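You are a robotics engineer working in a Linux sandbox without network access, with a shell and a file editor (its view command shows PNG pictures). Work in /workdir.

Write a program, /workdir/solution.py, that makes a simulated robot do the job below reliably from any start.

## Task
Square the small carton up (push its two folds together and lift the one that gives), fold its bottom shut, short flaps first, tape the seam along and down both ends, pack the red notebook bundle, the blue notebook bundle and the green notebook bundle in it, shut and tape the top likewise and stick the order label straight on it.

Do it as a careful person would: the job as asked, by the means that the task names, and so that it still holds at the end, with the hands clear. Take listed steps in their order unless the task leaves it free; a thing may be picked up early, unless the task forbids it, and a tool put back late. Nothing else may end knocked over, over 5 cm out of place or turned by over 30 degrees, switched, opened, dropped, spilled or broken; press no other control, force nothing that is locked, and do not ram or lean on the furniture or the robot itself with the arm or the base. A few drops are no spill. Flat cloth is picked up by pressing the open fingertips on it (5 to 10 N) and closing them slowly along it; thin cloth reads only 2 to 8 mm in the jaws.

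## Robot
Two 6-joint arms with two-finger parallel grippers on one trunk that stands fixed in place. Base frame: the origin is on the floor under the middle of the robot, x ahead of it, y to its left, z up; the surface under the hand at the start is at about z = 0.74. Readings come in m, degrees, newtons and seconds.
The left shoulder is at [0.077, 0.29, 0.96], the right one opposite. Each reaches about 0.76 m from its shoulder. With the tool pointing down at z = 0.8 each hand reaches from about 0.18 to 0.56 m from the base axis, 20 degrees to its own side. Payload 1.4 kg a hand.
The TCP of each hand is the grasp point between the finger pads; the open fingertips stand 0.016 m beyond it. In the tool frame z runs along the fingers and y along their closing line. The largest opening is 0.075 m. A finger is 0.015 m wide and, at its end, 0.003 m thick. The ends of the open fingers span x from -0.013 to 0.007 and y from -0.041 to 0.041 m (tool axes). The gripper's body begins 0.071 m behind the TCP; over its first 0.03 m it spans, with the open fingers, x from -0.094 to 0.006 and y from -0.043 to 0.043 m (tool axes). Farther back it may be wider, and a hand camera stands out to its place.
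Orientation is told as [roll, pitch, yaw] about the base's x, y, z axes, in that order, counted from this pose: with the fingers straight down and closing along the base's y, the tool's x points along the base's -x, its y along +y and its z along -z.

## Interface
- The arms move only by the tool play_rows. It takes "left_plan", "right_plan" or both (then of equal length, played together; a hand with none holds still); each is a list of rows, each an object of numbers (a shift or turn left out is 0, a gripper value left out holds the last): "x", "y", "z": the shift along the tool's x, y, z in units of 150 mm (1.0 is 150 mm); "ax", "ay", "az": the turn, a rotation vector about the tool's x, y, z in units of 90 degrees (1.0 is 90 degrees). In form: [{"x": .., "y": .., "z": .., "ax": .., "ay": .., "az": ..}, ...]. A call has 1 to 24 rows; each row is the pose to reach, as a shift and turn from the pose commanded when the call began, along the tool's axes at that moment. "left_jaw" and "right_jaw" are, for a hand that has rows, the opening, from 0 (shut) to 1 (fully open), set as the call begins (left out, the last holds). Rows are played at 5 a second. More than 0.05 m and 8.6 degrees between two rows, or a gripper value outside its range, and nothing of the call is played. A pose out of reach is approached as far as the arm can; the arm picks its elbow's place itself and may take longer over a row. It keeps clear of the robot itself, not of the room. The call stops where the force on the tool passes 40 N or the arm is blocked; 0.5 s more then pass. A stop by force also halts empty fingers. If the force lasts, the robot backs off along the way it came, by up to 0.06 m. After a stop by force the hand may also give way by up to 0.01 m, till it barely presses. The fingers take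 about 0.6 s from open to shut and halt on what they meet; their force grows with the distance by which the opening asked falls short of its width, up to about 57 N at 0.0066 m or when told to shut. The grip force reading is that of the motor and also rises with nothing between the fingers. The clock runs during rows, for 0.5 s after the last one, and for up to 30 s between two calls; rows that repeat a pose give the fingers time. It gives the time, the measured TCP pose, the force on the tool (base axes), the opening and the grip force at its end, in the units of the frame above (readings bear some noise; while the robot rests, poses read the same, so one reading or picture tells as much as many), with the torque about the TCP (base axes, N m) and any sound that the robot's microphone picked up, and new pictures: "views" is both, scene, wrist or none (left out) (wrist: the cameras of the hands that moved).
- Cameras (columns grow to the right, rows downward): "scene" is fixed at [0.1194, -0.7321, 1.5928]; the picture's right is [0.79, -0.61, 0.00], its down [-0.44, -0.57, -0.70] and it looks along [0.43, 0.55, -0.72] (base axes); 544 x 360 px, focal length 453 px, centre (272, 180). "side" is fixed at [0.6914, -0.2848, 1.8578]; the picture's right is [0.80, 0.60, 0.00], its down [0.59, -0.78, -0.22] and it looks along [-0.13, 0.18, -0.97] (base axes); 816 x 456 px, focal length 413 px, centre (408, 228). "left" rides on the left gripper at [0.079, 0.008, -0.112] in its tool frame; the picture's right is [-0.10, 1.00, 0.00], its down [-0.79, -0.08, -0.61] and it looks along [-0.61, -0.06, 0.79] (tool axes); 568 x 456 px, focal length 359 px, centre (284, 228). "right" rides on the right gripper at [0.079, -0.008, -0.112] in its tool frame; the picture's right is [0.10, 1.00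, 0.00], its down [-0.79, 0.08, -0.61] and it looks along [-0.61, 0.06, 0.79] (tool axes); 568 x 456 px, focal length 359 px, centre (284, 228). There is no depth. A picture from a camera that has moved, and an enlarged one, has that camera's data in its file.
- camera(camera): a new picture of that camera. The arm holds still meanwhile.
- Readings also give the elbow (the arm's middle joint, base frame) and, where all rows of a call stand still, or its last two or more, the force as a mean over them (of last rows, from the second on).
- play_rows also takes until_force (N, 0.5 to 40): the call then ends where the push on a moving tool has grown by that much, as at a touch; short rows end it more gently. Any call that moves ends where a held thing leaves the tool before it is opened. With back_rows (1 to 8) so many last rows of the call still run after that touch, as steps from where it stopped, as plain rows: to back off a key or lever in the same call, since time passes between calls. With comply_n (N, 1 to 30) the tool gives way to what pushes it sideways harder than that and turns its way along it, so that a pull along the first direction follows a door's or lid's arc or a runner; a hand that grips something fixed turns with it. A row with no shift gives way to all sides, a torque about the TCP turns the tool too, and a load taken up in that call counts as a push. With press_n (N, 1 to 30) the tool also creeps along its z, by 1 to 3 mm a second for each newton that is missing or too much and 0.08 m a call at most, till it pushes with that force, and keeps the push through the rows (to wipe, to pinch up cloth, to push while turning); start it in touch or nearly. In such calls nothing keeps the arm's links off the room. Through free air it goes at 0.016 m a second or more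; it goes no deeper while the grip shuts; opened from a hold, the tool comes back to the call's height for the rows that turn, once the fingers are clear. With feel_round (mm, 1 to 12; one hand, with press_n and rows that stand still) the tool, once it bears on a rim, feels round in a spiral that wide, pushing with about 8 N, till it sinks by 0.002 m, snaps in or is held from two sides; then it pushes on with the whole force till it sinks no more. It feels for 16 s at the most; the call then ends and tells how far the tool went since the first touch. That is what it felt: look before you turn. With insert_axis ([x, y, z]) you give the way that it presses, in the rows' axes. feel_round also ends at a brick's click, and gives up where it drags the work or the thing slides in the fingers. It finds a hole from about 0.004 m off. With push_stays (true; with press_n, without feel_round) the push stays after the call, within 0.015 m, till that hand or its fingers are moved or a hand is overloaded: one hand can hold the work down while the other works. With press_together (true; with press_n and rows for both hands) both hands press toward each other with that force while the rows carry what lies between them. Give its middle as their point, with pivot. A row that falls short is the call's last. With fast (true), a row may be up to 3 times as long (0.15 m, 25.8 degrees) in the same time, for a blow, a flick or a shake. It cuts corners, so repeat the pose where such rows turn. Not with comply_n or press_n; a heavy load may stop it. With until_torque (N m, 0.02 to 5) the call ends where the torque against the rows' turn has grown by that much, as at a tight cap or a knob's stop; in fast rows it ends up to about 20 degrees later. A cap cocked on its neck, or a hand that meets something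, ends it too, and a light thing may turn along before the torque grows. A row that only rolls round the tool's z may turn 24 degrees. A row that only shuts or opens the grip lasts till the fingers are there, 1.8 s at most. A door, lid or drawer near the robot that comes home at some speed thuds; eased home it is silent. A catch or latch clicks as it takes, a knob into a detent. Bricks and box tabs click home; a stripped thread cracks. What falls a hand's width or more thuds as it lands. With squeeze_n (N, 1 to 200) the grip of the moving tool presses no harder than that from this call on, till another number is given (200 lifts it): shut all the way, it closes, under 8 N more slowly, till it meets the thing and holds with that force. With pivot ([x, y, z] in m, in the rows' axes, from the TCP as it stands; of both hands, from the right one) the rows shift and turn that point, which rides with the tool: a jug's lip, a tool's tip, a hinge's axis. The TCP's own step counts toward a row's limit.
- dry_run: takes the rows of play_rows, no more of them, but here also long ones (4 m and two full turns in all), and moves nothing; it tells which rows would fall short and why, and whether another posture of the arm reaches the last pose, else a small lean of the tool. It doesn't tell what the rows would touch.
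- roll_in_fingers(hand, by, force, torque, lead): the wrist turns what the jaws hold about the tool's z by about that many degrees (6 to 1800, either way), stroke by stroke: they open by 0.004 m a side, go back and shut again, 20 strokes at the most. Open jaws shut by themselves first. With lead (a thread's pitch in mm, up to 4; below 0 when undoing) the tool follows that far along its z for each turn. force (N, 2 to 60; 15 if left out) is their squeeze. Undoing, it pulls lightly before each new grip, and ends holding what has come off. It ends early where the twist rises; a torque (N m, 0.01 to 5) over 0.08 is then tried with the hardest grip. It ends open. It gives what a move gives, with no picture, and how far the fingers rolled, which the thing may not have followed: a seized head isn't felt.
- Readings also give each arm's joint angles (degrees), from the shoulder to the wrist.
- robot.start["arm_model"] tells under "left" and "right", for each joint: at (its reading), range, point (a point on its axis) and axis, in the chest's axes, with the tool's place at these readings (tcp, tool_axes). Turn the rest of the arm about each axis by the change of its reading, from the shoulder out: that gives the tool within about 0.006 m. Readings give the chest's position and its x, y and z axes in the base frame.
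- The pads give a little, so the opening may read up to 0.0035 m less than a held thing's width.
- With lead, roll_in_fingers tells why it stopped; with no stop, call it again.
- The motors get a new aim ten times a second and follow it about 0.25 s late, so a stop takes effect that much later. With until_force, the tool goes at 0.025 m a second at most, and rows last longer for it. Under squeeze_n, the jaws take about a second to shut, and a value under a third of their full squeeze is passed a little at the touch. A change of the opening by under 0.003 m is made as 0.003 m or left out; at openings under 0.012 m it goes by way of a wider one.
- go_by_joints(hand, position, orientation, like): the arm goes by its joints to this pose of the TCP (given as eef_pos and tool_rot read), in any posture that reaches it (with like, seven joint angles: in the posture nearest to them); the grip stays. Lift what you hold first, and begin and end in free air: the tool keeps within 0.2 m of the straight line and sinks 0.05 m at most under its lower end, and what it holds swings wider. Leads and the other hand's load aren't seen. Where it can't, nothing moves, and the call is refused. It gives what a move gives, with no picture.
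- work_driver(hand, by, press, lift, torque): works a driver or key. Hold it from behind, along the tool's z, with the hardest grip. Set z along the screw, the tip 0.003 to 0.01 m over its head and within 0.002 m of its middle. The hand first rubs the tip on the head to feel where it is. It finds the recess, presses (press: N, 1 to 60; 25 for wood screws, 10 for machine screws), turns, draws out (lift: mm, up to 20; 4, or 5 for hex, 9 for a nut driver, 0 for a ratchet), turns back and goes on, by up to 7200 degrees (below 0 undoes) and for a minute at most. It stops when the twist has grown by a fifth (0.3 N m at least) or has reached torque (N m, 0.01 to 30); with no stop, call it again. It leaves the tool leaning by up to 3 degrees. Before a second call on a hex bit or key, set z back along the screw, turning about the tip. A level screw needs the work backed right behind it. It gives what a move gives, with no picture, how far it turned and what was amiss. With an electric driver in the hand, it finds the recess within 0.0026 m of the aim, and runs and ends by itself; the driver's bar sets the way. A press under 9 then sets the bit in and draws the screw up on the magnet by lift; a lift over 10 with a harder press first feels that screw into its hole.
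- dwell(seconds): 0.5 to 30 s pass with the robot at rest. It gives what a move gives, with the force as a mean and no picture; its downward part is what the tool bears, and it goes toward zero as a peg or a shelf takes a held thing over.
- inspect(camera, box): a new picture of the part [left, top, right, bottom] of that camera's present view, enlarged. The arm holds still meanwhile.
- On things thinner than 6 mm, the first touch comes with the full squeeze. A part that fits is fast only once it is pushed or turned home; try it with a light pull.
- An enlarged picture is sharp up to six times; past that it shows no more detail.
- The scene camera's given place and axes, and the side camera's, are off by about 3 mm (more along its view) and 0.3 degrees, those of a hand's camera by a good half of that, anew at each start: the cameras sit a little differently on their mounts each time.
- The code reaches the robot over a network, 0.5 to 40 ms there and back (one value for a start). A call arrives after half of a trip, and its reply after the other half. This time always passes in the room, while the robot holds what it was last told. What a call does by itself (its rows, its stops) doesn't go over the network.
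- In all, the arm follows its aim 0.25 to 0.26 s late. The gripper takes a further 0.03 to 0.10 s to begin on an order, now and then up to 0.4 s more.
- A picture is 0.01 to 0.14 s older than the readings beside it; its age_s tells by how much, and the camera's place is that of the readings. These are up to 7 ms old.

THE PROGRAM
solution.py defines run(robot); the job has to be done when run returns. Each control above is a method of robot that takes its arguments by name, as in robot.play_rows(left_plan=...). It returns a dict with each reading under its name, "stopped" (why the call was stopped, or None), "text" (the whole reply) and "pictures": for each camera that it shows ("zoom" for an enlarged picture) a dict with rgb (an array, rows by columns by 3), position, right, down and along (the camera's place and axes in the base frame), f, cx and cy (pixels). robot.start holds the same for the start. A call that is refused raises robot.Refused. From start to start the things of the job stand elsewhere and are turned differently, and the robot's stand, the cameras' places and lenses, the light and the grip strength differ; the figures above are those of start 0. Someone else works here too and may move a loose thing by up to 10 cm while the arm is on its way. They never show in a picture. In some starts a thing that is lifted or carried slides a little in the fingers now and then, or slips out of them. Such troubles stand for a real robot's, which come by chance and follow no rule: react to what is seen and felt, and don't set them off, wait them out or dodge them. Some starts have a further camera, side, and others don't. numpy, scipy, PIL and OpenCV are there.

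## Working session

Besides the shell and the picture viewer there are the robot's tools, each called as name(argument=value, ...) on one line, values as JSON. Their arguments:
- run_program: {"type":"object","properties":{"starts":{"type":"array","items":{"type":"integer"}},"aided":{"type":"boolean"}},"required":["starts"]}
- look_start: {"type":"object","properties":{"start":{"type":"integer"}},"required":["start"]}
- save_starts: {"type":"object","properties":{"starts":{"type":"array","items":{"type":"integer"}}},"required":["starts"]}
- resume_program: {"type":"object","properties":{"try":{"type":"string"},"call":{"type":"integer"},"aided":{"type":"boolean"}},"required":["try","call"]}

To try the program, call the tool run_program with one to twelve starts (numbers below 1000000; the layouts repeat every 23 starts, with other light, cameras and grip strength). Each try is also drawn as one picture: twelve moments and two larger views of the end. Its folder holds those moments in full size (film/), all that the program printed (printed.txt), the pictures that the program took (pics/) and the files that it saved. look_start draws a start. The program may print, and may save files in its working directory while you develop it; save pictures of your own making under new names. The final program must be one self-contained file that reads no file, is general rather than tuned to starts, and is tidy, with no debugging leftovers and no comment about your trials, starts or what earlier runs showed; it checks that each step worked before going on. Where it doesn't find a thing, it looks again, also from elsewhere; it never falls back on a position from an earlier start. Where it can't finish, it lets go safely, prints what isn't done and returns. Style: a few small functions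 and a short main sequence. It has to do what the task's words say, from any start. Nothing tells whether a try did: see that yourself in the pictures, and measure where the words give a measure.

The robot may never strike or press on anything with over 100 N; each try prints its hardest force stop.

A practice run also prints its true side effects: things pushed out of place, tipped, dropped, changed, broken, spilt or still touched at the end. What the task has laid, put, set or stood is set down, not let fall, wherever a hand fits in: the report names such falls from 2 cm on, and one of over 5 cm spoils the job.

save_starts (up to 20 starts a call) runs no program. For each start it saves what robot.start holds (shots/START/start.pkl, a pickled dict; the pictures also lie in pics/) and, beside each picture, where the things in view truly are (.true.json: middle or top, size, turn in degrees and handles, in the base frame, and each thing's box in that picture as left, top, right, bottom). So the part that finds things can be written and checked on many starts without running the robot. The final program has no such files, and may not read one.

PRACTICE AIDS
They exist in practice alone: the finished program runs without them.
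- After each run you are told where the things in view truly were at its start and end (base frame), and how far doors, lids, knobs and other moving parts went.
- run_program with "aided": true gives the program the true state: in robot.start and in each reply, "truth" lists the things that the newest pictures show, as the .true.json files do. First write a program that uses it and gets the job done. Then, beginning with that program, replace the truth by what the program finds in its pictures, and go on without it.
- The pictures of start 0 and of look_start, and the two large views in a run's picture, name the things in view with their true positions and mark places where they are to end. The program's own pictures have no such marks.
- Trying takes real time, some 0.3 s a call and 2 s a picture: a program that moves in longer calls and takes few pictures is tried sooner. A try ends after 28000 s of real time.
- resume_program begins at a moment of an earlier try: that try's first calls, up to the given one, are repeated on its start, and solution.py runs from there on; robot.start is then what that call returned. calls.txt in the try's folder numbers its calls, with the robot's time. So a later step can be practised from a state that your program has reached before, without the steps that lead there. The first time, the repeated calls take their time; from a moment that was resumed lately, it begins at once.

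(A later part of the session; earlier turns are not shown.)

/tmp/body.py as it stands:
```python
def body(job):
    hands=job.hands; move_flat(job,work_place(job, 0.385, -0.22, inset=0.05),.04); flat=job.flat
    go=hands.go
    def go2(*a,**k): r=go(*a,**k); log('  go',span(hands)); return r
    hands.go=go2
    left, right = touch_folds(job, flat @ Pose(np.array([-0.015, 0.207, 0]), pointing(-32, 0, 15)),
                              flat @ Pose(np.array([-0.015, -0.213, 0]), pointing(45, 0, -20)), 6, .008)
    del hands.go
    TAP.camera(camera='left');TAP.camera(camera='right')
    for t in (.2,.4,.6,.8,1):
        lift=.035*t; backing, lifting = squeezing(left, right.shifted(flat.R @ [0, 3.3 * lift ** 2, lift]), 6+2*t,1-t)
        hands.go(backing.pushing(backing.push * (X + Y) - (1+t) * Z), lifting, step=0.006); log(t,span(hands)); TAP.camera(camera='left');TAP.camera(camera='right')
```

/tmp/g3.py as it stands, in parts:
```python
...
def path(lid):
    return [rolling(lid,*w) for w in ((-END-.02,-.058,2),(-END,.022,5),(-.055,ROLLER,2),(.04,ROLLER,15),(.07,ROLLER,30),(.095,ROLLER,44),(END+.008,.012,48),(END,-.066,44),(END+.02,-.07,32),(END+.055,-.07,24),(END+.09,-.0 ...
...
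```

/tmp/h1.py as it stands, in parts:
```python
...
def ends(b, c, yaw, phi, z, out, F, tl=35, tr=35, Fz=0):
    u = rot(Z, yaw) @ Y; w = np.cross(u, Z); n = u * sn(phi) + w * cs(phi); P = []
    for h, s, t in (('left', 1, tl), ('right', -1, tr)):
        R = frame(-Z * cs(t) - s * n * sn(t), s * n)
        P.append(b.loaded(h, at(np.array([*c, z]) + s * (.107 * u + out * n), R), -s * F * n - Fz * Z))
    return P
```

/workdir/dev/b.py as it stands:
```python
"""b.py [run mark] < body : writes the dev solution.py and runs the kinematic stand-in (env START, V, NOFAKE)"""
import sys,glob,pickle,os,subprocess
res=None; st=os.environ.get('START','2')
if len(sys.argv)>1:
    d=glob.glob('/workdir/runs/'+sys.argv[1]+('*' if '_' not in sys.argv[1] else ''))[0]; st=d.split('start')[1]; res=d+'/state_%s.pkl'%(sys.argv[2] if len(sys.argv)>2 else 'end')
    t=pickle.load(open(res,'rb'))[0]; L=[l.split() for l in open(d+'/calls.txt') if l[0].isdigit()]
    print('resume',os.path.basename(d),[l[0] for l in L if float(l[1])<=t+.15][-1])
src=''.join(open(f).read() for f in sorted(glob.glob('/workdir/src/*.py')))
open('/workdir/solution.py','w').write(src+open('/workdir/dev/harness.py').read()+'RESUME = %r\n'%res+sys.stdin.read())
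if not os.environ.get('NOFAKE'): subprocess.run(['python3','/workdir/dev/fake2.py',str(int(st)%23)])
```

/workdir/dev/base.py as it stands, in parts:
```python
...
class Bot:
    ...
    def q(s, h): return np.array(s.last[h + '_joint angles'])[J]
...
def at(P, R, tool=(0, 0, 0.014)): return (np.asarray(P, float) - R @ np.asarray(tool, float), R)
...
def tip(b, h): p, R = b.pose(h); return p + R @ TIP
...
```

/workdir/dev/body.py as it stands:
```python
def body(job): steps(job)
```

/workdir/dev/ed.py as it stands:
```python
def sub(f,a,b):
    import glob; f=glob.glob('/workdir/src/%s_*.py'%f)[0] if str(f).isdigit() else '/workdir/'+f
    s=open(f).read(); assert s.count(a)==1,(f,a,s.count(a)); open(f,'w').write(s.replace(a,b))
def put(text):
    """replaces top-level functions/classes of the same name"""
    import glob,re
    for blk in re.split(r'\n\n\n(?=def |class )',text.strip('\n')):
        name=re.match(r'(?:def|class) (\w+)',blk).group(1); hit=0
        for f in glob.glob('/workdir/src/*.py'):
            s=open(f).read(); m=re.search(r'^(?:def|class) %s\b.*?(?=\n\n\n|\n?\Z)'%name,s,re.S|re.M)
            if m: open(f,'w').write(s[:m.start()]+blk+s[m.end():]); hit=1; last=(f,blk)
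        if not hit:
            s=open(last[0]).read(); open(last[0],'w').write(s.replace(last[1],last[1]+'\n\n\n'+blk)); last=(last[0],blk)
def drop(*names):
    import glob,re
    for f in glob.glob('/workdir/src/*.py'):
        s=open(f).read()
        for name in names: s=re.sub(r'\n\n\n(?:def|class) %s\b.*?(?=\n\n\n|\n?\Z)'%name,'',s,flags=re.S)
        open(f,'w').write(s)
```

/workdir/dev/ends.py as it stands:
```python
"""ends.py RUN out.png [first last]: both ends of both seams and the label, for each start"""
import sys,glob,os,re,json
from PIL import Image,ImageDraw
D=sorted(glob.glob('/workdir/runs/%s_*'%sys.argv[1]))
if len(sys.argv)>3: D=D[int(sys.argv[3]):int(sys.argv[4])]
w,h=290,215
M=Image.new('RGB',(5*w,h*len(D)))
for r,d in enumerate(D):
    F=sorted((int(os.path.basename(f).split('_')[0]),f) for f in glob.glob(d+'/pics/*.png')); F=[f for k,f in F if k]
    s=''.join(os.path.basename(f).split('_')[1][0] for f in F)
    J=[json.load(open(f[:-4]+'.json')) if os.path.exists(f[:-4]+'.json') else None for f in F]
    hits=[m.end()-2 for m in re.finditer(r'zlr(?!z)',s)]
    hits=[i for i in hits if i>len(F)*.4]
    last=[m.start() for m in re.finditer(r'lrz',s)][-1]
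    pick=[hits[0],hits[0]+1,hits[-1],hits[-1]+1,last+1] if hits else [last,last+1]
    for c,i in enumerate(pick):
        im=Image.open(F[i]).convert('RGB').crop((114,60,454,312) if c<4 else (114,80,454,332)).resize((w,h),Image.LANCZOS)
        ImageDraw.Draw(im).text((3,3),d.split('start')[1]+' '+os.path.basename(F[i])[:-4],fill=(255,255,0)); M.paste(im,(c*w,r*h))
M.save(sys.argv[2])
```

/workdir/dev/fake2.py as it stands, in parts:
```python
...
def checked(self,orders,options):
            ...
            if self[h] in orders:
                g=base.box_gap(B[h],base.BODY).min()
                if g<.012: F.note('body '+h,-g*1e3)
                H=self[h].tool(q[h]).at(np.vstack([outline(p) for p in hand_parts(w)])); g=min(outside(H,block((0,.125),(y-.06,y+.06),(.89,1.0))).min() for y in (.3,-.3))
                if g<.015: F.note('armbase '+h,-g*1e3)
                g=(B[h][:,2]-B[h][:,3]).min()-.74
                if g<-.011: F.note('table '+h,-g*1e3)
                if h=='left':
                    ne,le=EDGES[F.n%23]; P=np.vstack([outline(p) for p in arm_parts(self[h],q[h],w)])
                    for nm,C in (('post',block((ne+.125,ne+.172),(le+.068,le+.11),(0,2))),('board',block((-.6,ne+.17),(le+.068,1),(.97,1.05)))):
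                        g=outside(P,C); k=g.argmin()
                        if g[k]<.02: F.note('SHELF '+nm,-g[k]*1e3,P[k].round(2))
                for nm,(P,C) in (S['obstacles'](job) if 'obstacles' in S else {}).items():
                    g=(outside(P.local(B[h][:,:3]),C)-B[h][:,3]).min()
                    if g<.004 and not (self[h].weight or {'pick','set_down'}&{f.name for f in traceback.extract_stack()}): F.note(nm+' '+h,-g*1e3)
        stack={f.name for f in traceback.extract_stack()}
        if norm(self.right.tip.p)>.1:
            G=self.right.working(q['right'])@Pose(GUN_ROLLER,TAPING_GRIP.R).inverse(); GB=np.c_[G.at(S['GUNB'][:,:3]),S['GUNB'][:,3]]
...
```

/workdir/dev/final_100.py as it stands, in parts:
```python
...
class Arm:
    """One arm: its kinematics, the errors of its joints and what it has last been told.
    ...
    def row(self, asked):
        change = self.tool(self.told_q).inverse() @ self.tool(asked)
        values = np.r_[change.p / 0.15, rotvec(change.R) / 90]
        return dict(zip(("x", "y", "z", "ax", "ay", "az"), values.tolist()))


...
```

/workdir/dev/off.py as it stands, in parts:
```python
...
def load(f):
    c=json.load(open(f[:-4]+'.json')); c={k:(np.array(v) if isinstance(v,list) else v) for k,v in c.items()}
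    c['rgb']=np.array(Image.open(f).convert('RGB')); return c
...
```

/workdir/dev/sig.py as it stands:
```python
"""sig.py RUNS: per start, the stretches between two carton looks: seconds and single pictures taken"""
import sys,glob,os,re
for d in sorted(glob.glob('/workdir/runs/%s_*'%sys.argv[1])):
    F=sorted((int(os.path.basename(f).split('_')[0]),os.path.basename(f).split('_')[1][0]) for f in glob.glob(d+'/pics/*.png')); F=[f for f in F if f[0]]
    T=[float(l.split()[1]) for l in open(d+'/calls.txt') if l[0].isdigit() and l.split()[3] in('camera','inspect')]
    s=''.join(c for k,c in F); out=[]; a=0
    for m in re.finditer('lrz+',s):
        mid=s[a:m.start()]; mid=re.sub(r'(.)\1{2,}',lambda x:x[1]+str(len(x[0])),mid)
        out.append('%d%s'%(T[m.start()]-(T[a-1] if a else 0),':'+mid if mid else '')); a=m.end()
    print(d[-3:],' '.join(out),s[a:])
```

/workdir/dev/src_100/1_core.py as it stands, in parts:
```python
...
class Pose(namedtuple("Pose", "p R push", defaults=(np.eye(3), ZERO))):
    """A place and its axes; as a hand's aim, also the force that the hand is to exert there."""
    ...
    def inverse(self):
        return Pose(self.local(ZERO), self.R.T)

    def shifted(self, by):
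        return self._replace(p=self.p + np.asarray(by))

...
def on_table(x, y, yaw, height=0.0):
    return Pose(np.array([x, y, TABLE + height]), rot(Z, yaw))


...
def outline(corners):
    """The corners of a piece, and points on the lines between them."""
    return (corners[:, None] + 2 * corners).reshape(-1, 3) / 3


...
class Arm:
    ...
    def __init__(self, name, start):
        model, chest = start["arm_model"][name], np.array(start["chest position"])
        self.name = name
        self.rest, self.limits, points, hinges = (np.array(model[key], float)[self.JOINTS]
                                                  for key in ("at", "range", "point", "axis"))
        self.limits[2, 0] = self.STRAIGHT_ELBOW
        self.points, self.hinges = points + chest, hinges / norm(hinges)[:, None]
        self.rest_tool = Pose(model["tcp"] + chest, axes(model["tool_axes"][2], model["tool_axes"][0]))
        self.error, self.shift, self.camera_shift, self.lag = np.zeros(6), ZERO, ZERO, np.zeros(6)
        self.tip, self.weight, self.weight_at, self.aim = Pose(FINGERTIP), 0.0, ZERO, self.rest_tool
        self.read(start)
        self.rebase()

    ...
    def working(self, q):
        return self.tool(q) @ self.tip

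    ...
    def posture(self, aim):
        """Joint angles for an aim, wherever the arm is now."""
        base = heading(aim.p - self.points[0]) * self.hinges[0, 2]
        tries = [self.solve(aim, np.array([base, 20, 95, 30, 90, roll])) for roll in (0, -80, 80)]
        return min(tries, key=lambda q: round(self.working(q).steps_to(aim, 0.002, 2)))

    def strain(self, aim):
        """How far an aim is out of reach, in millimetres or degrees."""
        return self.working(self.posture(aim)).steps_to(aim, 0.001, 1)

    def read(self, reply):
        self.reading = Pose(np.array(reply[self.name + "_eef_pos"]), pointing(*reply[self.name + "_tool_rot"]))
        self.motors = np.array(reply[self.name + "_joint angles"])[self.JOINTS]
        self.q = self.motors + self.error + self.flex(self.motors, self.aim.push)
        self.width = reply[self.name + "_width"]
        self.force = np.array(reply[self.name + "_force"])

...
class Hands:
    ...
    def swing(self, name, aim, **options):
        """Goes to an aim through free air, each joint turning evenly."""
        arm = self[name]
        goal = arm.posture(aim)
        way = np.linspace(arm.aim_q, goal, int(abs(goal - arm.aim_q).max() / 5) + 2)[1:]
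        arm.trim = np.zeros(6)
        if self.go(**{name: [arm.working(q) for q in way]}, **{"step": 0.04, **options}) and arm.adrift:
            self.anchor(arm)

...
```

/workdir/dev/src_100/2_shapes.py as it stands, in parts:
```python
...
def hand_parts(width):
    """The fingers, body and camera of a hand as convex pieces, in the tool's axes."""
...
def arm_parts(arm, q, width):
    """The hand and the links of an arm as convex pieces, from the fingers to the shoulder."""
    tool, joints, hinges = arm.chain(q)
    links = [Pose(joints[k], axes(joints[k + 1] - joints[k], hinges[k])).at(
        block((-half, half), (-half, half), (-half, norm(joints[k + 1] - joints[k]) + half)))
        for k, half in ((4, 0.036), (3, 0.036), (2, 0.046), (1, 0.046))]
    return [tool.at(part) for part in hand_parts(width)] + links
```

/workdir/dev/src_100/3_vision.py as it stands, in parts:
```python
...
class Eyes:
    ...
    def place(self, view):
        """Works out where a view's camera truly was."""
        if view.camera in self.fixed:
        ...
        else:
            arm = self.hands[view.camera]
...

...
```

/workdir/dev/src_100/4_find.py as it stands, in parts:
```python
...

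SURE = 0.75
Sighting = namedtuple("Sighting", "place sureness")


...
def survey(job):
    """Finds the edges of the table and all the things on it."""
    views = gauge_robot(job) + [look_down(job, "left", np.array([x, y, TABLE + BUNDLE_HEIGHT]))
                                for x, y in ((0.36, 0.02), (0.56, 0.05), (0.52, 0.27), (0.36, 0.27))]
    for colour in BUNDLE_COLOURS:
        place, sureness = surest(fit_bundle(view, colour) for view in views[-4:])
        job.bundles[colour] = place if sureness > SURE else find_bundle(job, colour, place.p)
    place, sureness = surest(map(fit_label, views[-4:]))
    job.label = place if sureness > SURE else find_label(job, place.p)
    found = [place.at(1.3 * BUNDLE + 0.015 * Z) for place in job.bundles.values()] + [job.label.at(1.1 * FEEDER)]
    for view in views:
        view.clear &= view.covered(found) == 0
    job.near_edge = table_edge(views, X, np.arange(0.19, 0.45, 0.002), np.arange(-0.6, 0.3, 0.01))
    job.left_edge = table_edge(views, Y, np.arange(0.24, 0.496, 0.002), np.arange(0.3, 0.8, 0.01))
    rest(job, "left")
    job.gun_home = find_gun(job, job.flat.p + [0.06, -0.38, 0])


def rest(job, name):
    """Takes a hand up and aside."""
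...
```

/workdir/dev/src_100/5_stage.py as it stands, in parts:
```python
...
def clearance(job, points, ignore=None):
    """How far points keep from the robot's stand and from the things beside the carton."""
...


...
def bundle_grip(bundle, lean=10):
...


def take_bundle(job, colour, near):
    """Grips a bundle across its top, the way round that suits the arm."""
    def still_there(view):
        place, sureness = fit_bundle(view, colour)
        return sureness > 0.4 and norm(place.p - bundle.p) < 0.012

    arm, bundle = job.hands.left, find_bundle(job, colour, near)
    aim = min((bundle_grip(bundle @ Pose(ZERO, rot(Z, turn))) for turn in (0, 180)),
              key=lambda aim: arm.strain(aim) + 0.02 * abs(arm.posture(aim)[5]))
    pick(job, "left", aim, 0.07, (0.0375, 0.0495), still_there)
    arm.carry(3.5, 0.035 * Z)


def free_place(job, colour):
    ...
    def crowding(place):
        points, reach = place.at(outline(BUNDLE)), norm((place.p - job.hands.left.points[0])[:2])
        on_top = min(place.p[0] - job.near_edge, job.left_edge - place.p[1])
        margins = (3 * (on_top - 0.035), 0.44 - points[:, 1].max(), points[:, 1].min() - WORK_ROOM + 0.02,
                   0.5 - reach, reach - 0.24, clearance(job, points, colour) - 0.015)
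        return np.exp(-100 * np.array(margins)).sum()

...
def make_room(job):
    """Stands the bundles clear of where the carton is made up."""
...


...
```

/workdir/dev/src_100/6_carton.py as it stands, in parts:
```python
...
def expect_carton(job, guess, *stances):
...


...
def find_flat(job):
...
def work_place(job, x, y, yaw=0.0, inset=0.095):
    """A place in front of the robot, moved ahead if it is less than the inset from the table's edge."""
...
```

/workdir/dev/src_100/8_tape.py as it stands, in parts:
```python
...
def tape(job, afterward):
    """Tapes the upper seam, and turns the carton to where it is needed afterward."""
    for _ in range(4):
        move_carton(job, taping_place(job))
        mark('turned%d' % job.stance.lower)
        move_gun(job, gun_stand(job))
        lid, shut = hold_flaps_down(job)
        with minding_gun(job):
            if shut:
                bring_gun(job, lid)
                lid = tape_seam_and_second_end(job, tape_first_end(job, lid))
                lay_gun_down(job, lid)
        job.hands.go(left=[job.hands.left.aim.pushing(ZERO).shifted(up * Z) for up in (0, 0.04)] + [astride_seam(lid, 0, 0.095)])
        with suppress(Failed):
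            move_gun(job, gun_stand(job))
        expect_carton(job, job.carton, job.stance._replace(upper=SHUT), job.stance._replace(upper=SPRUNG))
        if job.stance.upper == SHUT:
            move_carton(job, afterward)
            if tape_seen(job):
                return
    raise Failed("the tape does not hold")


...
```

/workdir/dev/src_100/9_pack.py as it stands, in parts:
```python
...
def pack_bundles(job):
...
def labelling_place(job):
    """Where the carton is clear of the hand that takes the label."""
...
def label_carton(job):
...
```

```bash
cd /workdir && NOFAKE=1 python3 dev/b.py < dev/body.py && cat > /tmp/col.py <<'E'
import glob,pickle,numpy as np
S={'__name__':'sol'}; exec(compile(open('/workdir/solution.py').read(),'s','exec'),S)
L={}
for f in sorted(glob.glob('runs/0[789]*/state_1.pkl')):
    try: j=S['loadjob'](f)
    except Exception as e: continue
    n=int(f.split('start')[1].split('/')[0])%23
    if getattr(j,'left_edge',None) and getattr(j,'gun_home',None) is not None: L[n]=dict(e=(j.near_edge,j.left_edge),b={c:(*p.p[:2],p.yaw) for c,p in j.bundles.items()},g=(*j.gun_home.p[:2],j.gun_home.yaw),l=(*j.label.p[:2],j.label.yaw),f=(*j.flat.p[:2],j.flat.yaw))
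for n in sorted(L): print(n,np.round(L[n]['e'],3),end='; ')
pickle.dump(L,open('dev/layouts.pkl','wb'))
E
python3 /tmp/col.py; cat >> dev/stubs.py <<'E'
LAY=pickle.load(open('/workdir/dev/layouts.pkl','rb'))
def lay(): return LAY[TAP.r.n%23]
def table_edge(views,n,*a): return lay()['e'][int(n[1])]
def fit_bundle(view,c): return Sighting(JOB.bundles.get(c) or on_table(*lay()['b'][c],BUNDLE_HEIGHT),1)
def fit_label(view): return Sighting(on_table(*lay()['l'],LABEL_HEIGHT),1)
def fit_flat(views): return (np.r_[JOB.flat.p[:2],JOB.flat.yaw] if JOB.flat else np.array(lay()['f'])),1
GUNS={n:v['g'] for n,v in LAY.items()}
E
sed -i '/^def circle_views/d' dev/stubs.py; sed -i "s/ne,le=EDGES\[F.n%23\]/ne,le=S['lay']()['e']/" dev/fake2.py; nproc; time (for n in 9 13 22 17; do timeout 500 python3 dev/fake2.py $n > /tmp/f$n.txt 2>&1 & done; wait); grep -hE "fake|SHELF|CRASH" /tmp/f{9,13,22,17}.txt | cut -c1-200
```

```text
0 [0.282 0.39 ]; 1 [0.278 0.382]; 2 [0.234 0.39 ]; 3 [0.232 0.39 ]; 4 [0.282 0.39 ]; 5 [0.234 0.342]; 6 [0.234 0.386]; 7 [0.284 0.49 ]; 8 [0.284 0.438]; 9 [0.232 0.292]; 10 [0.284 0.438]; 11 [0.236 0.488]; 12 [0.284 0.392]; 13 [0.282 0.29 ]; 14 [0.378 0.39 ]; 15 [0.232 0.328]; 16 [0.23 0.39]; 17 [0.286 0.348]; 18 [0.234 0.484]; 19 [0.234 0.436]; 20 [0.28  0.442]; 21 [0.232 0.486]; 22 [0.284 0.29 ]; 2
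fake 9 t=923
    SHELF board survey>gauge_robot>rest -6.05 [837] [0.04 0.35 1.03]
    SHELF board survey>gauge_robot>circle_views>look 5.66 [524] [0.04 0.37 1.01]
    SHELF board survey>look_down>look -11.3 [524] [0.04 0.35 1.03]
    SHELF board survey>rest -6.05 [837] [0.04 0.35 1.03]
    SHELF board make_room>take_bundle>find_bundle>g>seek><lambda>>look_down>look -6.91 [524] [0.05 0.35 1.03]
    SHELF board make_room>take_bundle>pick 3.33 [866] [0.06 0.36 0.97]
    SHELF board make_room>move_bundle 3.34 [937] [0.06 0.36 0.97]
    SHELF board make_room>move_bundle>set_down -6.44 [885] [0.05 0.35 1.03]
    SHELF board make_room>move_bundle>set_down>let_go -5.92 [879] [0.05 0.35 1.03]
    SHELF board square_up>move_flat>find_flat>carton_views>view_from_side>look -5.63 [524] [0.03 0.36 0.97]
    SHELF board square_up>move_flat>slide_flat>touch_folds 3.12 [1133] [0.06 0.36 0.98]
    SHELF board square_up>move_flat>slide_flat 3.33 [1167] [0.06 0.36 0.97]
    SHELF board square_up>move_flat>slide_flat>leave_folds -15.3 [1143] [0.06 0.36 0.95]
    SHELF board square_up>open_up>touch_folds -9.72 [1136] [0.05 0.36 0.96]
    SHELF board square_up>open_up -9.72 [1192] [0.05 0.36 0.96]
    SHELF board square_up>bend_past_square 3.09 [1213] [0.05 0.36 0.97]
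    SHELF board stand_upside_down>tip_over>roll_carton -14 [1236] [0.08 0.35 1.04]
    SHELF board stand_upside_down>tip_over>expect_carton>carton_views>view_from_side>look -17.4 [524] [0.08 0.34 1.04]
    SHELF board stand_upside_down>carry_by_flaps -15.8 [1265] [0.08 0.34 1.04]
    SHELF board stand_upside_down>carry_by_flaps>expect_carton>carton_views>view_from_side>look -14.5 [524] [0.07 0.35 1.04]
    SHELF board shut_flaps>fold_short_flaps -11.4 [1369] [0.06 0.35 1.04]
    SHELF board shut_flaps>trap_short_flaps -7.25 [1406] [0.05 0.35 1.03]
    SHELF board shut_flaps>fold_front_flap 3.81 [1425] [0.05 0.36 1.02]
    SHELF board shut_flaps>fold_back_flap -8.06 [1452] [0.08 0.35 1.03]
    SHELF board shut_flaps>expect_carton>carton_views>view_from_side>look -8.48 [524] [0.08 0.35 1.03]
    SHELF board tape_bottom>tape>move_carton>turn_carton -10.4 [1287] [0.06 0.35 1.04]
    SHELF board tape_bottom>tape>hold_flaps_down 3.1 [1548] [0.07 0.36 0.97]
    SHELF board tape_bottom>tape>tape_first_end>roll_on_end 2.51 [1575] [0.07 0.36 0.98]
    SHELF board tape_bottom>tape>tape_seam_and_second_end 3.31 [1628] [0.06 0.36 0.97]
    SHELF board tape_bottom>tape>tape_seam_and_second_end>roll_on_end -1.94 [1575] [0.04 0.36 0.97]
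    SHELF board tape_bottom>tape 1.39 [1668] [0.04 0.36 0.97]
    SHELF board tape_bottom>tape>expect_carton>carton_views>view_from_side>look -4.44 [524] [0.07 0.36 0.97]
    SHELF board tape_bottom>tape>move_carton>turn_carton>expect_carton>carton_views>view_from_side>look -17.8 [524] [0.08 0.34 1.04]
    SHELF board tape_bottom>tape>view_from_side>look -14.5 [524] [0.07 0.35 1.04]
    SHELF board stand_upright>tip_over>roll_carton 1.7 [1241] [0.05 0.36 0.98]
    SHELF board stand_upright>tip_over>expect_carton>carton_views>view_from_side>look -2.68 [524] [0.06 0.36 1.03]
    SHELF board stand_upright>carry_by_flaps -12.3 [1268] [0.08 0.35 1.04]
    SHELF board stand_upright>carry_by_flaps>expect_carton>carton_views>view_from_side>look -12.5 [524] [0.08 0.35 1.04]
    SHELF board pack_bundles>take_bundle>find_bundle>g>seek><lambda>>look_down>look -6.12 [524] [0.05 0.35 1.03]
    SHELF board pack_bundles>take_bundle>pick -5.9 [862] [0.05 0.35 1.03]
    SHELF post pack_bundles>take_bundle>pick -5.02 [862] [0.4  0.35 1.12]
    SHELF board pack_bundles>pack 1.96 [1714] [0.07 0.36 0.97]
    SHELF board pack_bundles>pack>set_down 2.68 [888] [0.07 0.36 0.97]
    SHELF board pack_bundles>pack>set_down>let_go 2.68 [878] [0.07 0.36 0.97]
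    SHELF board pack_bundles>expect_carton>carton_views>view_from_side>look -14.4 [524] [0.07 0.35 1.04]
    SHELF board tape_top>tape>move_carton>turn_carton 2.08 [1290] [0.07 0.36 0.97]
    SHELF board tape_top>tape>hold_flaps_down 2.97 [1548] [0.07 0.36 0.97]
    SHELF board tape_top>tape>tape_first_end>roll_on_end 1.07 [1575] [0.07 0.36 0.97]
    SHELF board tape_top>tape>tape_seam_and_second_end 1.13 [1629] [0.04 0.36 0.97]
    SHELF board tape_top>tape>tape_seam_and_second_end>roll_on_end 0.997 [1575] [0.04 0.36 0.97]
    SHELF board tape_top>tape 2.7 [1668] [0.07 0.36 0.98]
    SHELF board tape_top>tape>expect_carton>carton_views>view_from_side>look 0.751 [524] [0.06 0.36 0.97]
    SHELF board tape_top>tape>move_carton>turn_carton>expect_carton>carton_views>view_from_side>look -7.75 [524] [0.07 0.36 0.96]
    SHELF board tape_top>tape>view_from_side>look -14.9 [524] [0.07 0.36 0.96]
    SHELF board label_carton>take_label>find_label>g>seek><lambda>>look_down>look -17.4 [524] [0.05 0.36 0.95]
    SHELF board label_carton>take_label 2.91 [1766] [0.07 0.36 0.97]
    SHELF board label_carton>take_label>pinch_label 2.23 [1750] [0.07 0.36 0.98]
    SHELF board label_carton>stick_label 2.23 [1792] [0.07 0.36 0.97]
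    SHELF board label_carton>carton_views>view_from_side>look -12.1 [524] [0.08 0.36 0.96]
    SHELF board put_gun_back>rest -6.05 [837] [0.04 0.35 1.03]
fake 13 t=919
    SHELF board survey>gauge_robot>rest -4.2 [837] [0.04 0.35 1.03]
    SHELF board survey>gauge_robot>circle_views>look 7.45 [524] [0.09 0.37 1.  ]
    SHELF board survey>look_down>look -9.44 [524] [0.04 0.35 1.03]
    SHELF board survey>rest -4.2 [837] [0.04 0.35 1.03]
    SHELF board make_room>take_bundle>find_bundle>g>seek><lambda>>look_down>look -4.88 [524] [0.05 0.35 1.03]
    SHELF board make_room>take_bundle>pick -1.37 [866] [0.06 0.36 0.97]
    SHELF board make_room>move_bundle -1.51 [937] [0.06 0.36 0.97]
    SHELF board make_room>move_bundle>set_down -9.61 [885] [0.06 0.35 1.04]
    SHELF board make_room>move_bundle>set_down>let_go -9.24 [879] [0.06 0.35 1.04]
    SHELF post make_room>move_bundle -5.47 [937] [0.45 0.35 1.07]
    SHELF post make_room>move_bundle>set_down -19.7 [885] [0.47 0.37 0.96]
    SHELF post make_room>move_bundle>set_down>let_go -19.7 [879] [0.47 0.37 1.04]
    SHELF post make_room>take_bundle>find_bundle>g>seek><lambda>>look_down>look -8.26 [524] [0.46 0.36 1.07]
    SHELF board square_up>move_flat>find_flat>carton_views>view_from_side>look -13.3 [524] [0.07 0.36 0.96]
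    SHELF board square_up>move_flat>slide_flat>touch_folds 4.64 [1131] [0.06 0.36 0.97]
    SHELF board square_up>move_flat>slide_flat 4.95 [1167] [0.06 0.36 0.98]
    SHELF board square_up>move_flat>slide_flat>leave_folds -15.4 [1143] [0.06 0.36 0.95]
    SHELF board square_up>open_up>touch_folds -9.85 [1136] [0.05 0.36 0.96]
    SHELF board square_up>open_up -9.85 [1192] [0.05 0.36 0.96]
    SHELF board square_up>bend_past_square 4.83 [1211] [0.05 0.36 0.97]
    SHELF board stand_upside_down>tip_over>roll_carton -12.1 [1236] [0.08 0.35 1.04]
    SHELF board stand_upside_down>tip_over>expect_carton>carton_views>view_from_side>look -15.5 [524] [0.08 0.34 1.04]
    SHELF board stand_upside_down>carry_by_flaps -13.9 [1265] [0.08 0.34 1.04]
    SHELF board stand_upside_down>carry_by_flaps>expect_carton>carton_views>view_from_side>look -12.6 [524] [0.07 0.35 1.04]
    SHELF board shut_flaps>fold_short_flaps -9.55 [1369] [0.06 0.35 1.04]
    SHELF board shut_flaps>trap_short_flaps -5.4 [1406] [0.05 0.35 1.03]
    SHELF board shut_flaps>fold_front_flap 5.71 [1425] [0.05 0.36 1.02]
    SHELF board shut_flaps>fold_back_flap -6.12 [1452] [0.08 0.35 1.03]
    SHELF board shut_flaps>expect_carton>carton_views>view_from_side>look -6.54 [524] [0.08 0.35 1.03]
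    SHELF board tape_bottom>tape>move_carton>turn_carton -8.53 [1287] [0.06 0.35 1.04]
    SHELF board tape_bottom>tape>move_carton>turn_carton>expect_carton>carton_views>view_from_side>look -16.8 [524] [0.08 0.34 1.04]
    SHELF board tape_bottom>tape>hold_flaps_down 3.77 [1548] [0.07 0.36 0.97]
    SHELF board tape_bottom>tape>tape_first_end>roll_on_end -0.993 [1575] [0.07 0.36 0.97]
    SHELF board tape_bottom>tape>tape_seam_and_second_end 3.38 [1627] [0.07 0.36 0.97]
    SHELF board tape_bottom>tape>tape_seam_and_second_end>roll_on_end -3.79 [1575] [0.04 0.36 0.97]
    SHELF board tape_bottom>tape 1.56 [1668] [0.04 0.36 0.97]
    SHELF board tape_bottom>tape>expect_carton>carton_views>view_from_side>look -8.78 [524] [0.06 0.36 0.96]
    SHELF board tape_bottom>tape>view_from_side>look -12.8 [524] [0.07 0.35 1.04]
    SHELF board stand_upright>tip_over>roll_carton 3.58 [1241] [0.05 0.36 0.98]
    SHELF board stand_upright>tip_over>expect_carton>carton_views>view_from_side>look -0.785 [524] [0.06 0.36 1.03]
    SHELF board stand_upright>carry_by_flaps -10.4 [1268] [0.08 0.35 1.04]
    SHELF board stand_upright>carry_by_flaps>expect_carton>carton_views>view_from_side>look -10.5 [524] [0.08 0.35 1.04]
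    SHELF board pack_bundles>take_bundle>find_bundle>g>seek><lambda>>look_down>look -5.96 [524] [0.04 0.35 1.03]
    SHELF board pack_bundles>take_bundle>pick 4.43 [862] [0.44 0.36 1.04]
    SHELF board pack_bundles>pack 1.81 [1714] [0.07 0.36 0.97]
    SHELF board pack_bundles>pack>set_down 4.54 [885] [0.07 0.36 0.97]
    SHELF board pack_bundles>pack>set_down>let_go 4.48 [879] [0.07 0.36 0.98]
    SHELF post pack_bundles>take_bundle>pick 14.1 [862] [0.43 0.37 1.11]
    SHELF post pack_bundles>pack 13 [1712] [0.44 0.37 1.15]
    SHELF board pack_bundles>expect_carton>carton_views>view_from_side>look -12.4 [524] [0.07 0.35 1.04]
    SHELF board tape_top>tape>move_carton>turn_carton 3.8 [1290] [0.07 0.36 0.98]
    SHELF board tape_top>tape>move_carton>turn_carton>expect_carton>carton_views>view_from_side>look -10.3 [524] [0.07 0.36 0.96]
    SHELF board tape_top>tape>hold_flaps_down -1.17 [1546] [0.07 0.36 0.97]
    SHELF board tape_top>tape>tape_first_end>roll_on_end -3.31 [1575] [0.06 0.36 0.97]
    SHELF board tape_top>tape>tape_seam_and_second_end 1.44 [1638] [0.04 0.36 0.97]
    SHELF board tape_top>tape>tape_seam_and_second_end>roll_on_end 1.2 [1575] [0.04 0.36 0.97]
    SHELF board tape_top>tape 0.747 [1668] [0.07 0.36 0.97]
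    SHELF board tape_top>tape>expect_carton>carton_views>view_from_side>look -4.48 [524] [0.06 0.36 0.97]
    SHELF board tape_top>tape>view_from_side>look -15.9 [524] [0.07 0.36 0.95]
    SHELF board label_carton>take_label>find_label>g>seek><lambda>>look_down>look -18.4 [524] [0.04 0.36 0.95]
    SHELF board label_carton>take_label 4.61 [1766] [0.07 0.36 0.98]
    SHELF board label_carton>take_label>pinch_label 0.872 [1750] [0.07 0.36 0.99]
    SHELF board label_carton>stick_label 3.78 [1799] [0.07 0.36 0.97]
    SHELF board label_carton>carton_views>view_from_side>look -12.6 [524] [0.08 0.36 0.96]
    SHELF board put_gun_back>rest -4.2 [837] [0.04 0.35 1.03]
fake 22 t=913
    SHELF board survey>gauge_robot>rest -4.01 [837] [0.04 0.35 1.03]
    SHELF board survey>gauge_robot>circle_views>look 8.97 [524] [0.04 0.37 1.01]
    SHELF board survey>look_down>look -9.22 [524] [0.04 0.35 1.03]
    SHELF board survey>rest -4.01 [837] [0.04 0.35 1.03]
    SHELF board make_room>take_bundle>find_bundle>g>seek><lambda>>look_down>look -5.17 [524] [0.05 0.35 1.03]
    SHELF board make_room>take_bundle>pick 4.05 [866] [0.07 0.36 0.97]
    SHELF board make_room>move_bundle 3.7 [937] [0.07 0.36 0.97]
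    SHELF board make_room>move_bundle>set_down -6.17 [888] [0.02 0.35 0.97]
    SHELF board make_room>move_bundle>set_down>let_go -6.17 [879] [0.02 0.35 0.97]
    SHELF board square_up>move_flat>find_flat>carton_views>view_from_side>look -10.9 [524] [0.08 0.36 0.96]
    SHELF board square_up>move_flat>slide_flat>touch_folds 4.66 [1131] [0.06 0.36 0.98]
    SHELF board square_up>move_flat>slide_flat 4.94 [1167] [0.06 0.36 0.98]
    SHELF board square_up>move_flat>slide_flat>leave_folds -5.93 [1143] [0.05 0.36 0.96]
    SHELF board square_up>open_up>touch_folds -9.83 [1136] [0.05 0.36 0.96]
    SHELF board square_up>open_up -9.83 [1192] [0.05 0.36 0.96]
    SHELF board square_up>bend_past_square 4.95 [1211] [0.05 0.36 0.97]
    SHELF board stand_upside_down>tip_over>roll_carton -12 [1236] [0.08 0.35 1.04]
    SHELF board stand_upside_down>tip_over>expect_carton>carton_views>view_from_side>look -15.4 [524] [0.08 0.34 1.04]
    SHELF board stand_upside_down>carry_by_flaps -13.8 [1265] [0.08 0.34 1.04]
    SHELF board stand_upside_down>carry_by_flaps>expect_carton>carton_views>view_from_side>look -12.4 [524] [0.07 0.35 1.04]
    SHELF board shut_flaps>fold_short_flaps -9.36 [1369] [0.06 0.35 1.04]
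    SHELF board shut_flaps>trap_short_flaps -5.2 [1406] [0.05 0.35 1.03]
    SHELF board shut_flaps>fold_front_flap 5.87 [1425] [0.05 0.36 1.02]
    SHELF board shut_flaps>fold_back_flap -6.03 [1452] [0.08 0.35 1.03]
    SHELF board shut_flaps>expect_carton>carton_views>view_from_side>look -6.45 [524] [0.08 0.35 1.03]
    SHELF board tape_bottom>tape>move_carton>turn_carton -8.35 [1287] [0.06 0.35 1.04]
    SHELF board tape_bottom>tape>move_carton>turn_carton>expect_carton>carton_views>view_from_side>look -16.9 [524] [0.08 0.34 1.04]
    SHELF board tape_bottom>tape>hold_flaps_down 0.848 [1548] [0.06 0.36 0.97]
    SHELF board tape_bottom>tape>tape_first_end>roll_on_end -6.75 [1575] [0.06 0.36 0.96]
    SHELF board tape_bottom>tape>tape_seam_and_second_end -0.255 [1638] [0.03 0.36 0.98]
    SHELF board tape_bottom>tape>tape_seam_and_second_end>roll_on_end -5.23 [1575] [0.04 0.36 0.96]
    SHELF board tape_bottom>tape 1.19 [1668] [0.04 0.36 0.97]
    SHELF board tape_bottom>tape>expect_carton>carton_views>view_from_side>look -8.98 [524] [0.06 0.36 0.96]
    SHELF board tape_bottom>tape>view_from_side>look -12.7 [524] [0.07 0.35 1.04]
    SHELF board stand_upright>tip_over>roll_carton 3.75 [1241] [0.05 0.36 0.98]
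    SHELF board stand_upright>tip_over>expect_carton>carton_views>view_from_side>look -0.642 [524] [0.06 0.36 1.03]
    SHELF board stand_upright>carry_by_flaps -10.2 [1268] [0.08 0.35 1.04]
    SHELF board stand_upright>carry_by_flaps>expect_carton>carton_views>view_from_side>look -10.4 [524] [0.08 0.35 1.04]
    SHELF board pack_bundles>take_bundle>find_bundle>g>seek><lambda>>look_down>look -10.2 [524] [0.06 0.35 1.04]
    SHELF board pack_bundles>take_bundle>pick -0.827 [862] [0.45 0.36 1.04]
    SHELF board pack_bundles>pack 1.82 [1714] [0.07 0.36 0.97]
    SHELF board pack_bundles>pack>set_down 4.68 [885] [0.07 0.36 0.97]
    SHELF board pack_bundles>pack>set_down>let_go 4.63 [879] [0.07 0.36 0.98]
    SHELF post pack_bundles>take_bundle>pick 9.47 [862] [0.43 0.37 1.11]
    SHELF post pack_bundles>pack 1.8 [1712] [0.45 0.36 1.15]
    SHELF board pack_bundles>expect_carton>carton_views>view_from_side>look -12.3 [524] [0.07 0.35 1.04]
    SHELF board tape_top>tape>move_carton>turn_carton -8.1 [1287] [0.05 0.35 1.04]
    SHELF board tape_top>tape>move_carton>turn_carton>expect_carton>carton_views>view_from_side>look -17 [524] [0.08 0.34 1.04]
    SHELF board tape_top>tape>hold_flaps_down -6.85 [1546] [0.06 0.36 0.96]
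    SHELF board tape_top>tape>tape_first_end>roll_on_end -6.97 [1575] [0.06 0.36 0.96]
    SHELF board tape_top>tape>tape_seam_and_second_end 0.311 [1638] [0.04 0.36 0.97]
    SHELF board tape_top>tape>tape_seam_and_second_end>roll_on_end -0.0668 [1575] [0.04 0.36 0.97]
    SHELF board tape_top>tape -0.00485 [1668] [0.03 0.36 0.97]
    SHELF board tape_top>tape>expect_carton>carton_views>view_from_side>look -11.3 [524] [0.06 0.36 0.96]
    SHELF board label_carton>take_label>find_label>g>seek><lambda>>look_down>look -17.9 [524] [0.04 0.36 0.95]
    SHELF board label_carton>take_label -1.66 [1769] [0.05 0.36 0.97]
    SHELF board label_carton>take_label>pinch_label -0.453 [1753] [0.05 0.36 0.97]
    SHELF board label_carton>stick_label -8.38 [1795] [0.07 0.36 0.96]
    SHELF board label_carton>carton_views>view_from_side>look -19.1 [524] [0.09 0.34 1.04]
    SHELF board put_gun_back>rest -4.01 [837] [0.04 0.35 1.03]
fake 17 t=915
    SHELF post make_room>move_bundle 14.3 [937] [0.44 0.43 1.07]
    SHELF board make_room>move_bundle 11.7 [937] [0.44 0.43 1.03]
    SHELF post make_room>move_bundle>set_down 14.3 [885] [0.44 0.43 0.96]
    SHELF board make_room>move_bundle>set_down 12.3 [885] [0.44 0.43 0.99]
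    SHELF post make_room>move_bundle>set_down>let_go 14.3 [879] [0.44 0.43 1.07]
    SHELF board make_room>move_bundle>set_down>let_go 12.3 [879] [0.44 0.43 1.04]
    SHELF post make_room>take_bundle>find_bundle>g>seek><lambda>>look_down>look -19.7 [524] [0.4  0.4  1.07]
    SHELF post square_up>move_flat>find_flat>carton_views>view_from_side>look -1.89 [524] [0.46 0.41 1.07]
    SHELF board square_up>move_flat>find_flat>carton_views>view_from_side>look -6.58 [524] [0.46 0.41 1.05]
    SHELF post pack_bundles>take_bundle>pick 17.6 [862] [0.43 0.43 1.08]
    SHELF board pack_bundles>take_bundle>pick 12.3 [863] [0.44 0.43 1.  ]
    SHELF post pack_bundles>pack 18.7 [1711] [0.43 0.43 1.16]
    SHELF board pack_bundles>pack 12.3 [1711] [0.44 0.43 1.03]
real	0m47.796s
user	1m33.250s
sys	0m0.464s
```

```bash
cd /workdir && python3 - <<'E'
import sys; sys.path.insert(0,'dev')
from ed import *
sub('dev/fake2.py',"for p in arm_parts(self[h],q[h],w)])\n","for p in arm_parts(self[h],q[h],w)]); P=P[P[:,0]>.16]\n")
sub(1,"""Pose(FINGERTIP), 0.0, ZERO, self.rest_tool
""","""Pose(FINGERTIP), 0.0, ZERO, self.rest_tool
        self.leftmost = np.inf
""")
sub(1,"""    def read(self, reply):
""","""    def overhang(self, aim):
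        \"\"\"How much farther to the left the hand is at an aim than it may go.\"\"\"
        return (aim @ self.tip.inverse()).at(np.vstack(hand_parts(WIDE)))[:, 1].max() - self.leftmost

    def read(self, reply):
""")
sub(1,"""        if self.go(**{name: [arm.working(q) for q in way]}, **{"step": 0.04, **options}) and arm.adrift:
""","""        aims = [place.shifted(-max(0, arm.overhang(place)) * Y) for place in map(arm.working, way)]
        if self.go(**{name: aims}, **{"step": 0.04, **options}) and arm.adrift:
""")
sub(4,"""np.arange(0.3, 0.8, 0.01))
""","""np.arange(0.3, 0.8, 0.01))
    job.hands.left.leftmost = job.left_edge + ROOM_BY_SHELF
""")
sub(4,"SURE = 0.75\n","SURE = 0.75\nROOM_BY_SHELF = 0.04\n")
sub(5,"key=lambda aim: arm.strain(aim) + 0.02 * abs(arm.posture(aim)[5]))","key=lambda aim: arm.strain(aim) + 0.02 * abs(arm.posture(aim)[5]) + 500 * max(0, arm.overhang(aim) - 0.015))")
sub(5,"0.44 - points[:, 1].max(), points","0.01 - job.hands.left.overhang(bundle_grip(place)), points")
sub(8,'''where it is needed afterward."""
    for _ in range(4):''','''where it is needed afterward."""
    for _ in range(8):''')
E
cat > /tmp/body.py <<'E'
def body(job):
    survey(job); make_room(job); print('FAILED-not', [(c[0],*np.round(p.p[:2],2).tolist(),round(p.yaw)) for c,p in job.bundles.items()], 'gap %.3f'%min(clearance(job,p.at(outline(BUNDLE)),c) for c,p in job.bundles.items()))
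    find_flat(job); expect_carton(job,work_place(job, 0.37, -0.035, inset=0.05),Stance(OPEN,90)); pack_bundles(job); expect_carton(job,labelling_place(job),Stance(SHUT,90)); label_carton(job); rest(job,'left')
E
NOFAKE=1 python3 dev/b.py < /tmp/body.py; (timeout 550 python3 dev/fake2.py $(seq 0 2 22) > /tmp/fa.txt 2>&1 & timeout 550 python3 dev/fake2.py $(seq 1 2 22) > /tmp/fb.txt 2>&1; wait); grep -hE "fake|SHELF|CRASH" /tmp/f[ab].txt | sed 's/FAILED-not//' | cut -c1-170 | head -70
```

```text
fake 0 t=254  [('r', 0.47, 0.16, 0), ('b', 0.37, 0.23, -132), ('g', 0.53, 0.28, 74)] gap 0.035
fake 2 t=270  [('r', 0.33, 0.34, 0), ('b', 0.36, 0.24, -45), ('g', 0.49, 0.29, 116)] gap 0.023
fake 4 t=247  [('r', 0.38, 0.19, 0), ('b', 0.48, 0.31, -17), ('g', 0.59, 0.2, 3)] gap 0.017
fake 6 t=262  [('r', 0.32, 0.16, 0), ('b', 0.51, 0.33, -20), ('g', 0.41, 0.26, -21)] gap 0.052
fake 8 t=253  [('r', 0.34, 0.27, -45), ('b', 0.45, 0.37, -147), ('g', 0.48, 0.21, 57)] gap 0.055
fake 10 t=251  [('r', 0.45, 0.16, 0), ('b', 0.38, 0.28, -121), ('g', 0.51, 0.34, -105)] gap 0.039
fake 12 t=269  [('r', 0.51, 0.19, 0), ('b', 0.34, 0.22, -45), ('g', 0.45, 0.3, -57)] gap 0.021
fake 14 t=246  [('r', 0.45, 0.25, -20), ('b', 0.51, 0.16, -7), ('g', 0.5, 0.31, 157)] gap 0.025
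fake 16 t=250  [('r', 0.48, 0.33, 0), ('b', 0.32, 0.27, 121), ('g', 0.54, 0.2, 16)] gap 0.048
fake 18 t=250  [('r', 0.53, 0.34, 8), ('b', 0.41, 0.19, 0), ('g', 0.36, 0.32, 15)] gap 0.034
fake 20 t=252  [('r', 0.47, 0.18, 0), ('b', 0.38, 0.31, 69), ('g', 0.5, 0.34, -92)] gap 0.050
fake 22 t=278  [('r', 0.39, 0.13, 0), ('b', 0.53, 0.25, -20), ('g', 0.41, 0.21, 0)] gap 0.019
fake 1 t=269  [('r', 0.33, 0.34, 0), ('b', 0.34, 0.22, -45), ('g', 0.48, 0.26, 139)] gap 0.037
fake 3 t=258  [('r', 0.51, 0.34, -20), ('b', 0.31, 0.21, -115), ('g', 0.45, 0.23, -70)] gap 0.016
fake 5 t=265  [('r', 0.32, 0.18, 0), ('b', 0.36, 0.28, 0), ('g', 0.5, 0.2, 22)] gap 0.057
fake 7 t=254  [('r', 0.34, 0.37, -20), ('b', 0.4, 0.26, -14), ('g', 0.49, 0.39, 134)] gap 0.045
fake 9 t=288  [('r', 0.54, 0.25, -20), ('b', 0.3, 0.19, -45), ('g', 0.42, 0.21, 0)] gap 0.013
fake 11 t=254  [('r', 0.33, 0.19, 0), ('b', 0.35, 0.38, -76), ('g', 0.51, 0.36, 5)] gap 0.050
fake 13 t=281  [('r', 0.53, 0.16, 0), ('b', 0.36, 0.21, 0), ('g', 0.53, 0.24, 0)] gap 0.031
fake 15 t=264  [('r', 0.33, 0.27, 0), ('b', 0.5, 0.27, -20), ('g', 0.38, 0.18, -166)] gap 0.034
fake 17 t=267  [('r', 0.5, 0.3, -20), ('b', 0.38, 0.22, 0), ('g', 0.6, 0.2, 18)] gap 0.046
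fake 19 t=250  [('r', 0.53, 0.28, 0), ('b', 0.35, 0.18, 2), ('g', 0.41, 0.32, 62)] gap 0.034
fake 21 t=251  [('r', 0.45, 0.18, 0), ('b', 0.34, 0.31, -103), ('g', 0.5, 0.35, 69)] gap 0.054
```

```bash
cd /workdir
NOFAKE=1 python3 dev/b.py < dev/body.py; (timeout 300 python3 dev/fake2.py 9 17 > /tmp/fa.txt 2>&1 & timeout 300 python3 dev/fake2.py 13 22 > /tmp/fb.txt 2>&1; wait); grep -hE "fake|SHELF|CRASH|red|blue|green" /tmp/f[ab].txt | cut -c1-150 | head -30
```

```text
fake 9 t=915
fake 17 t=898
fake 13 t=911
fake 22 t=906
```

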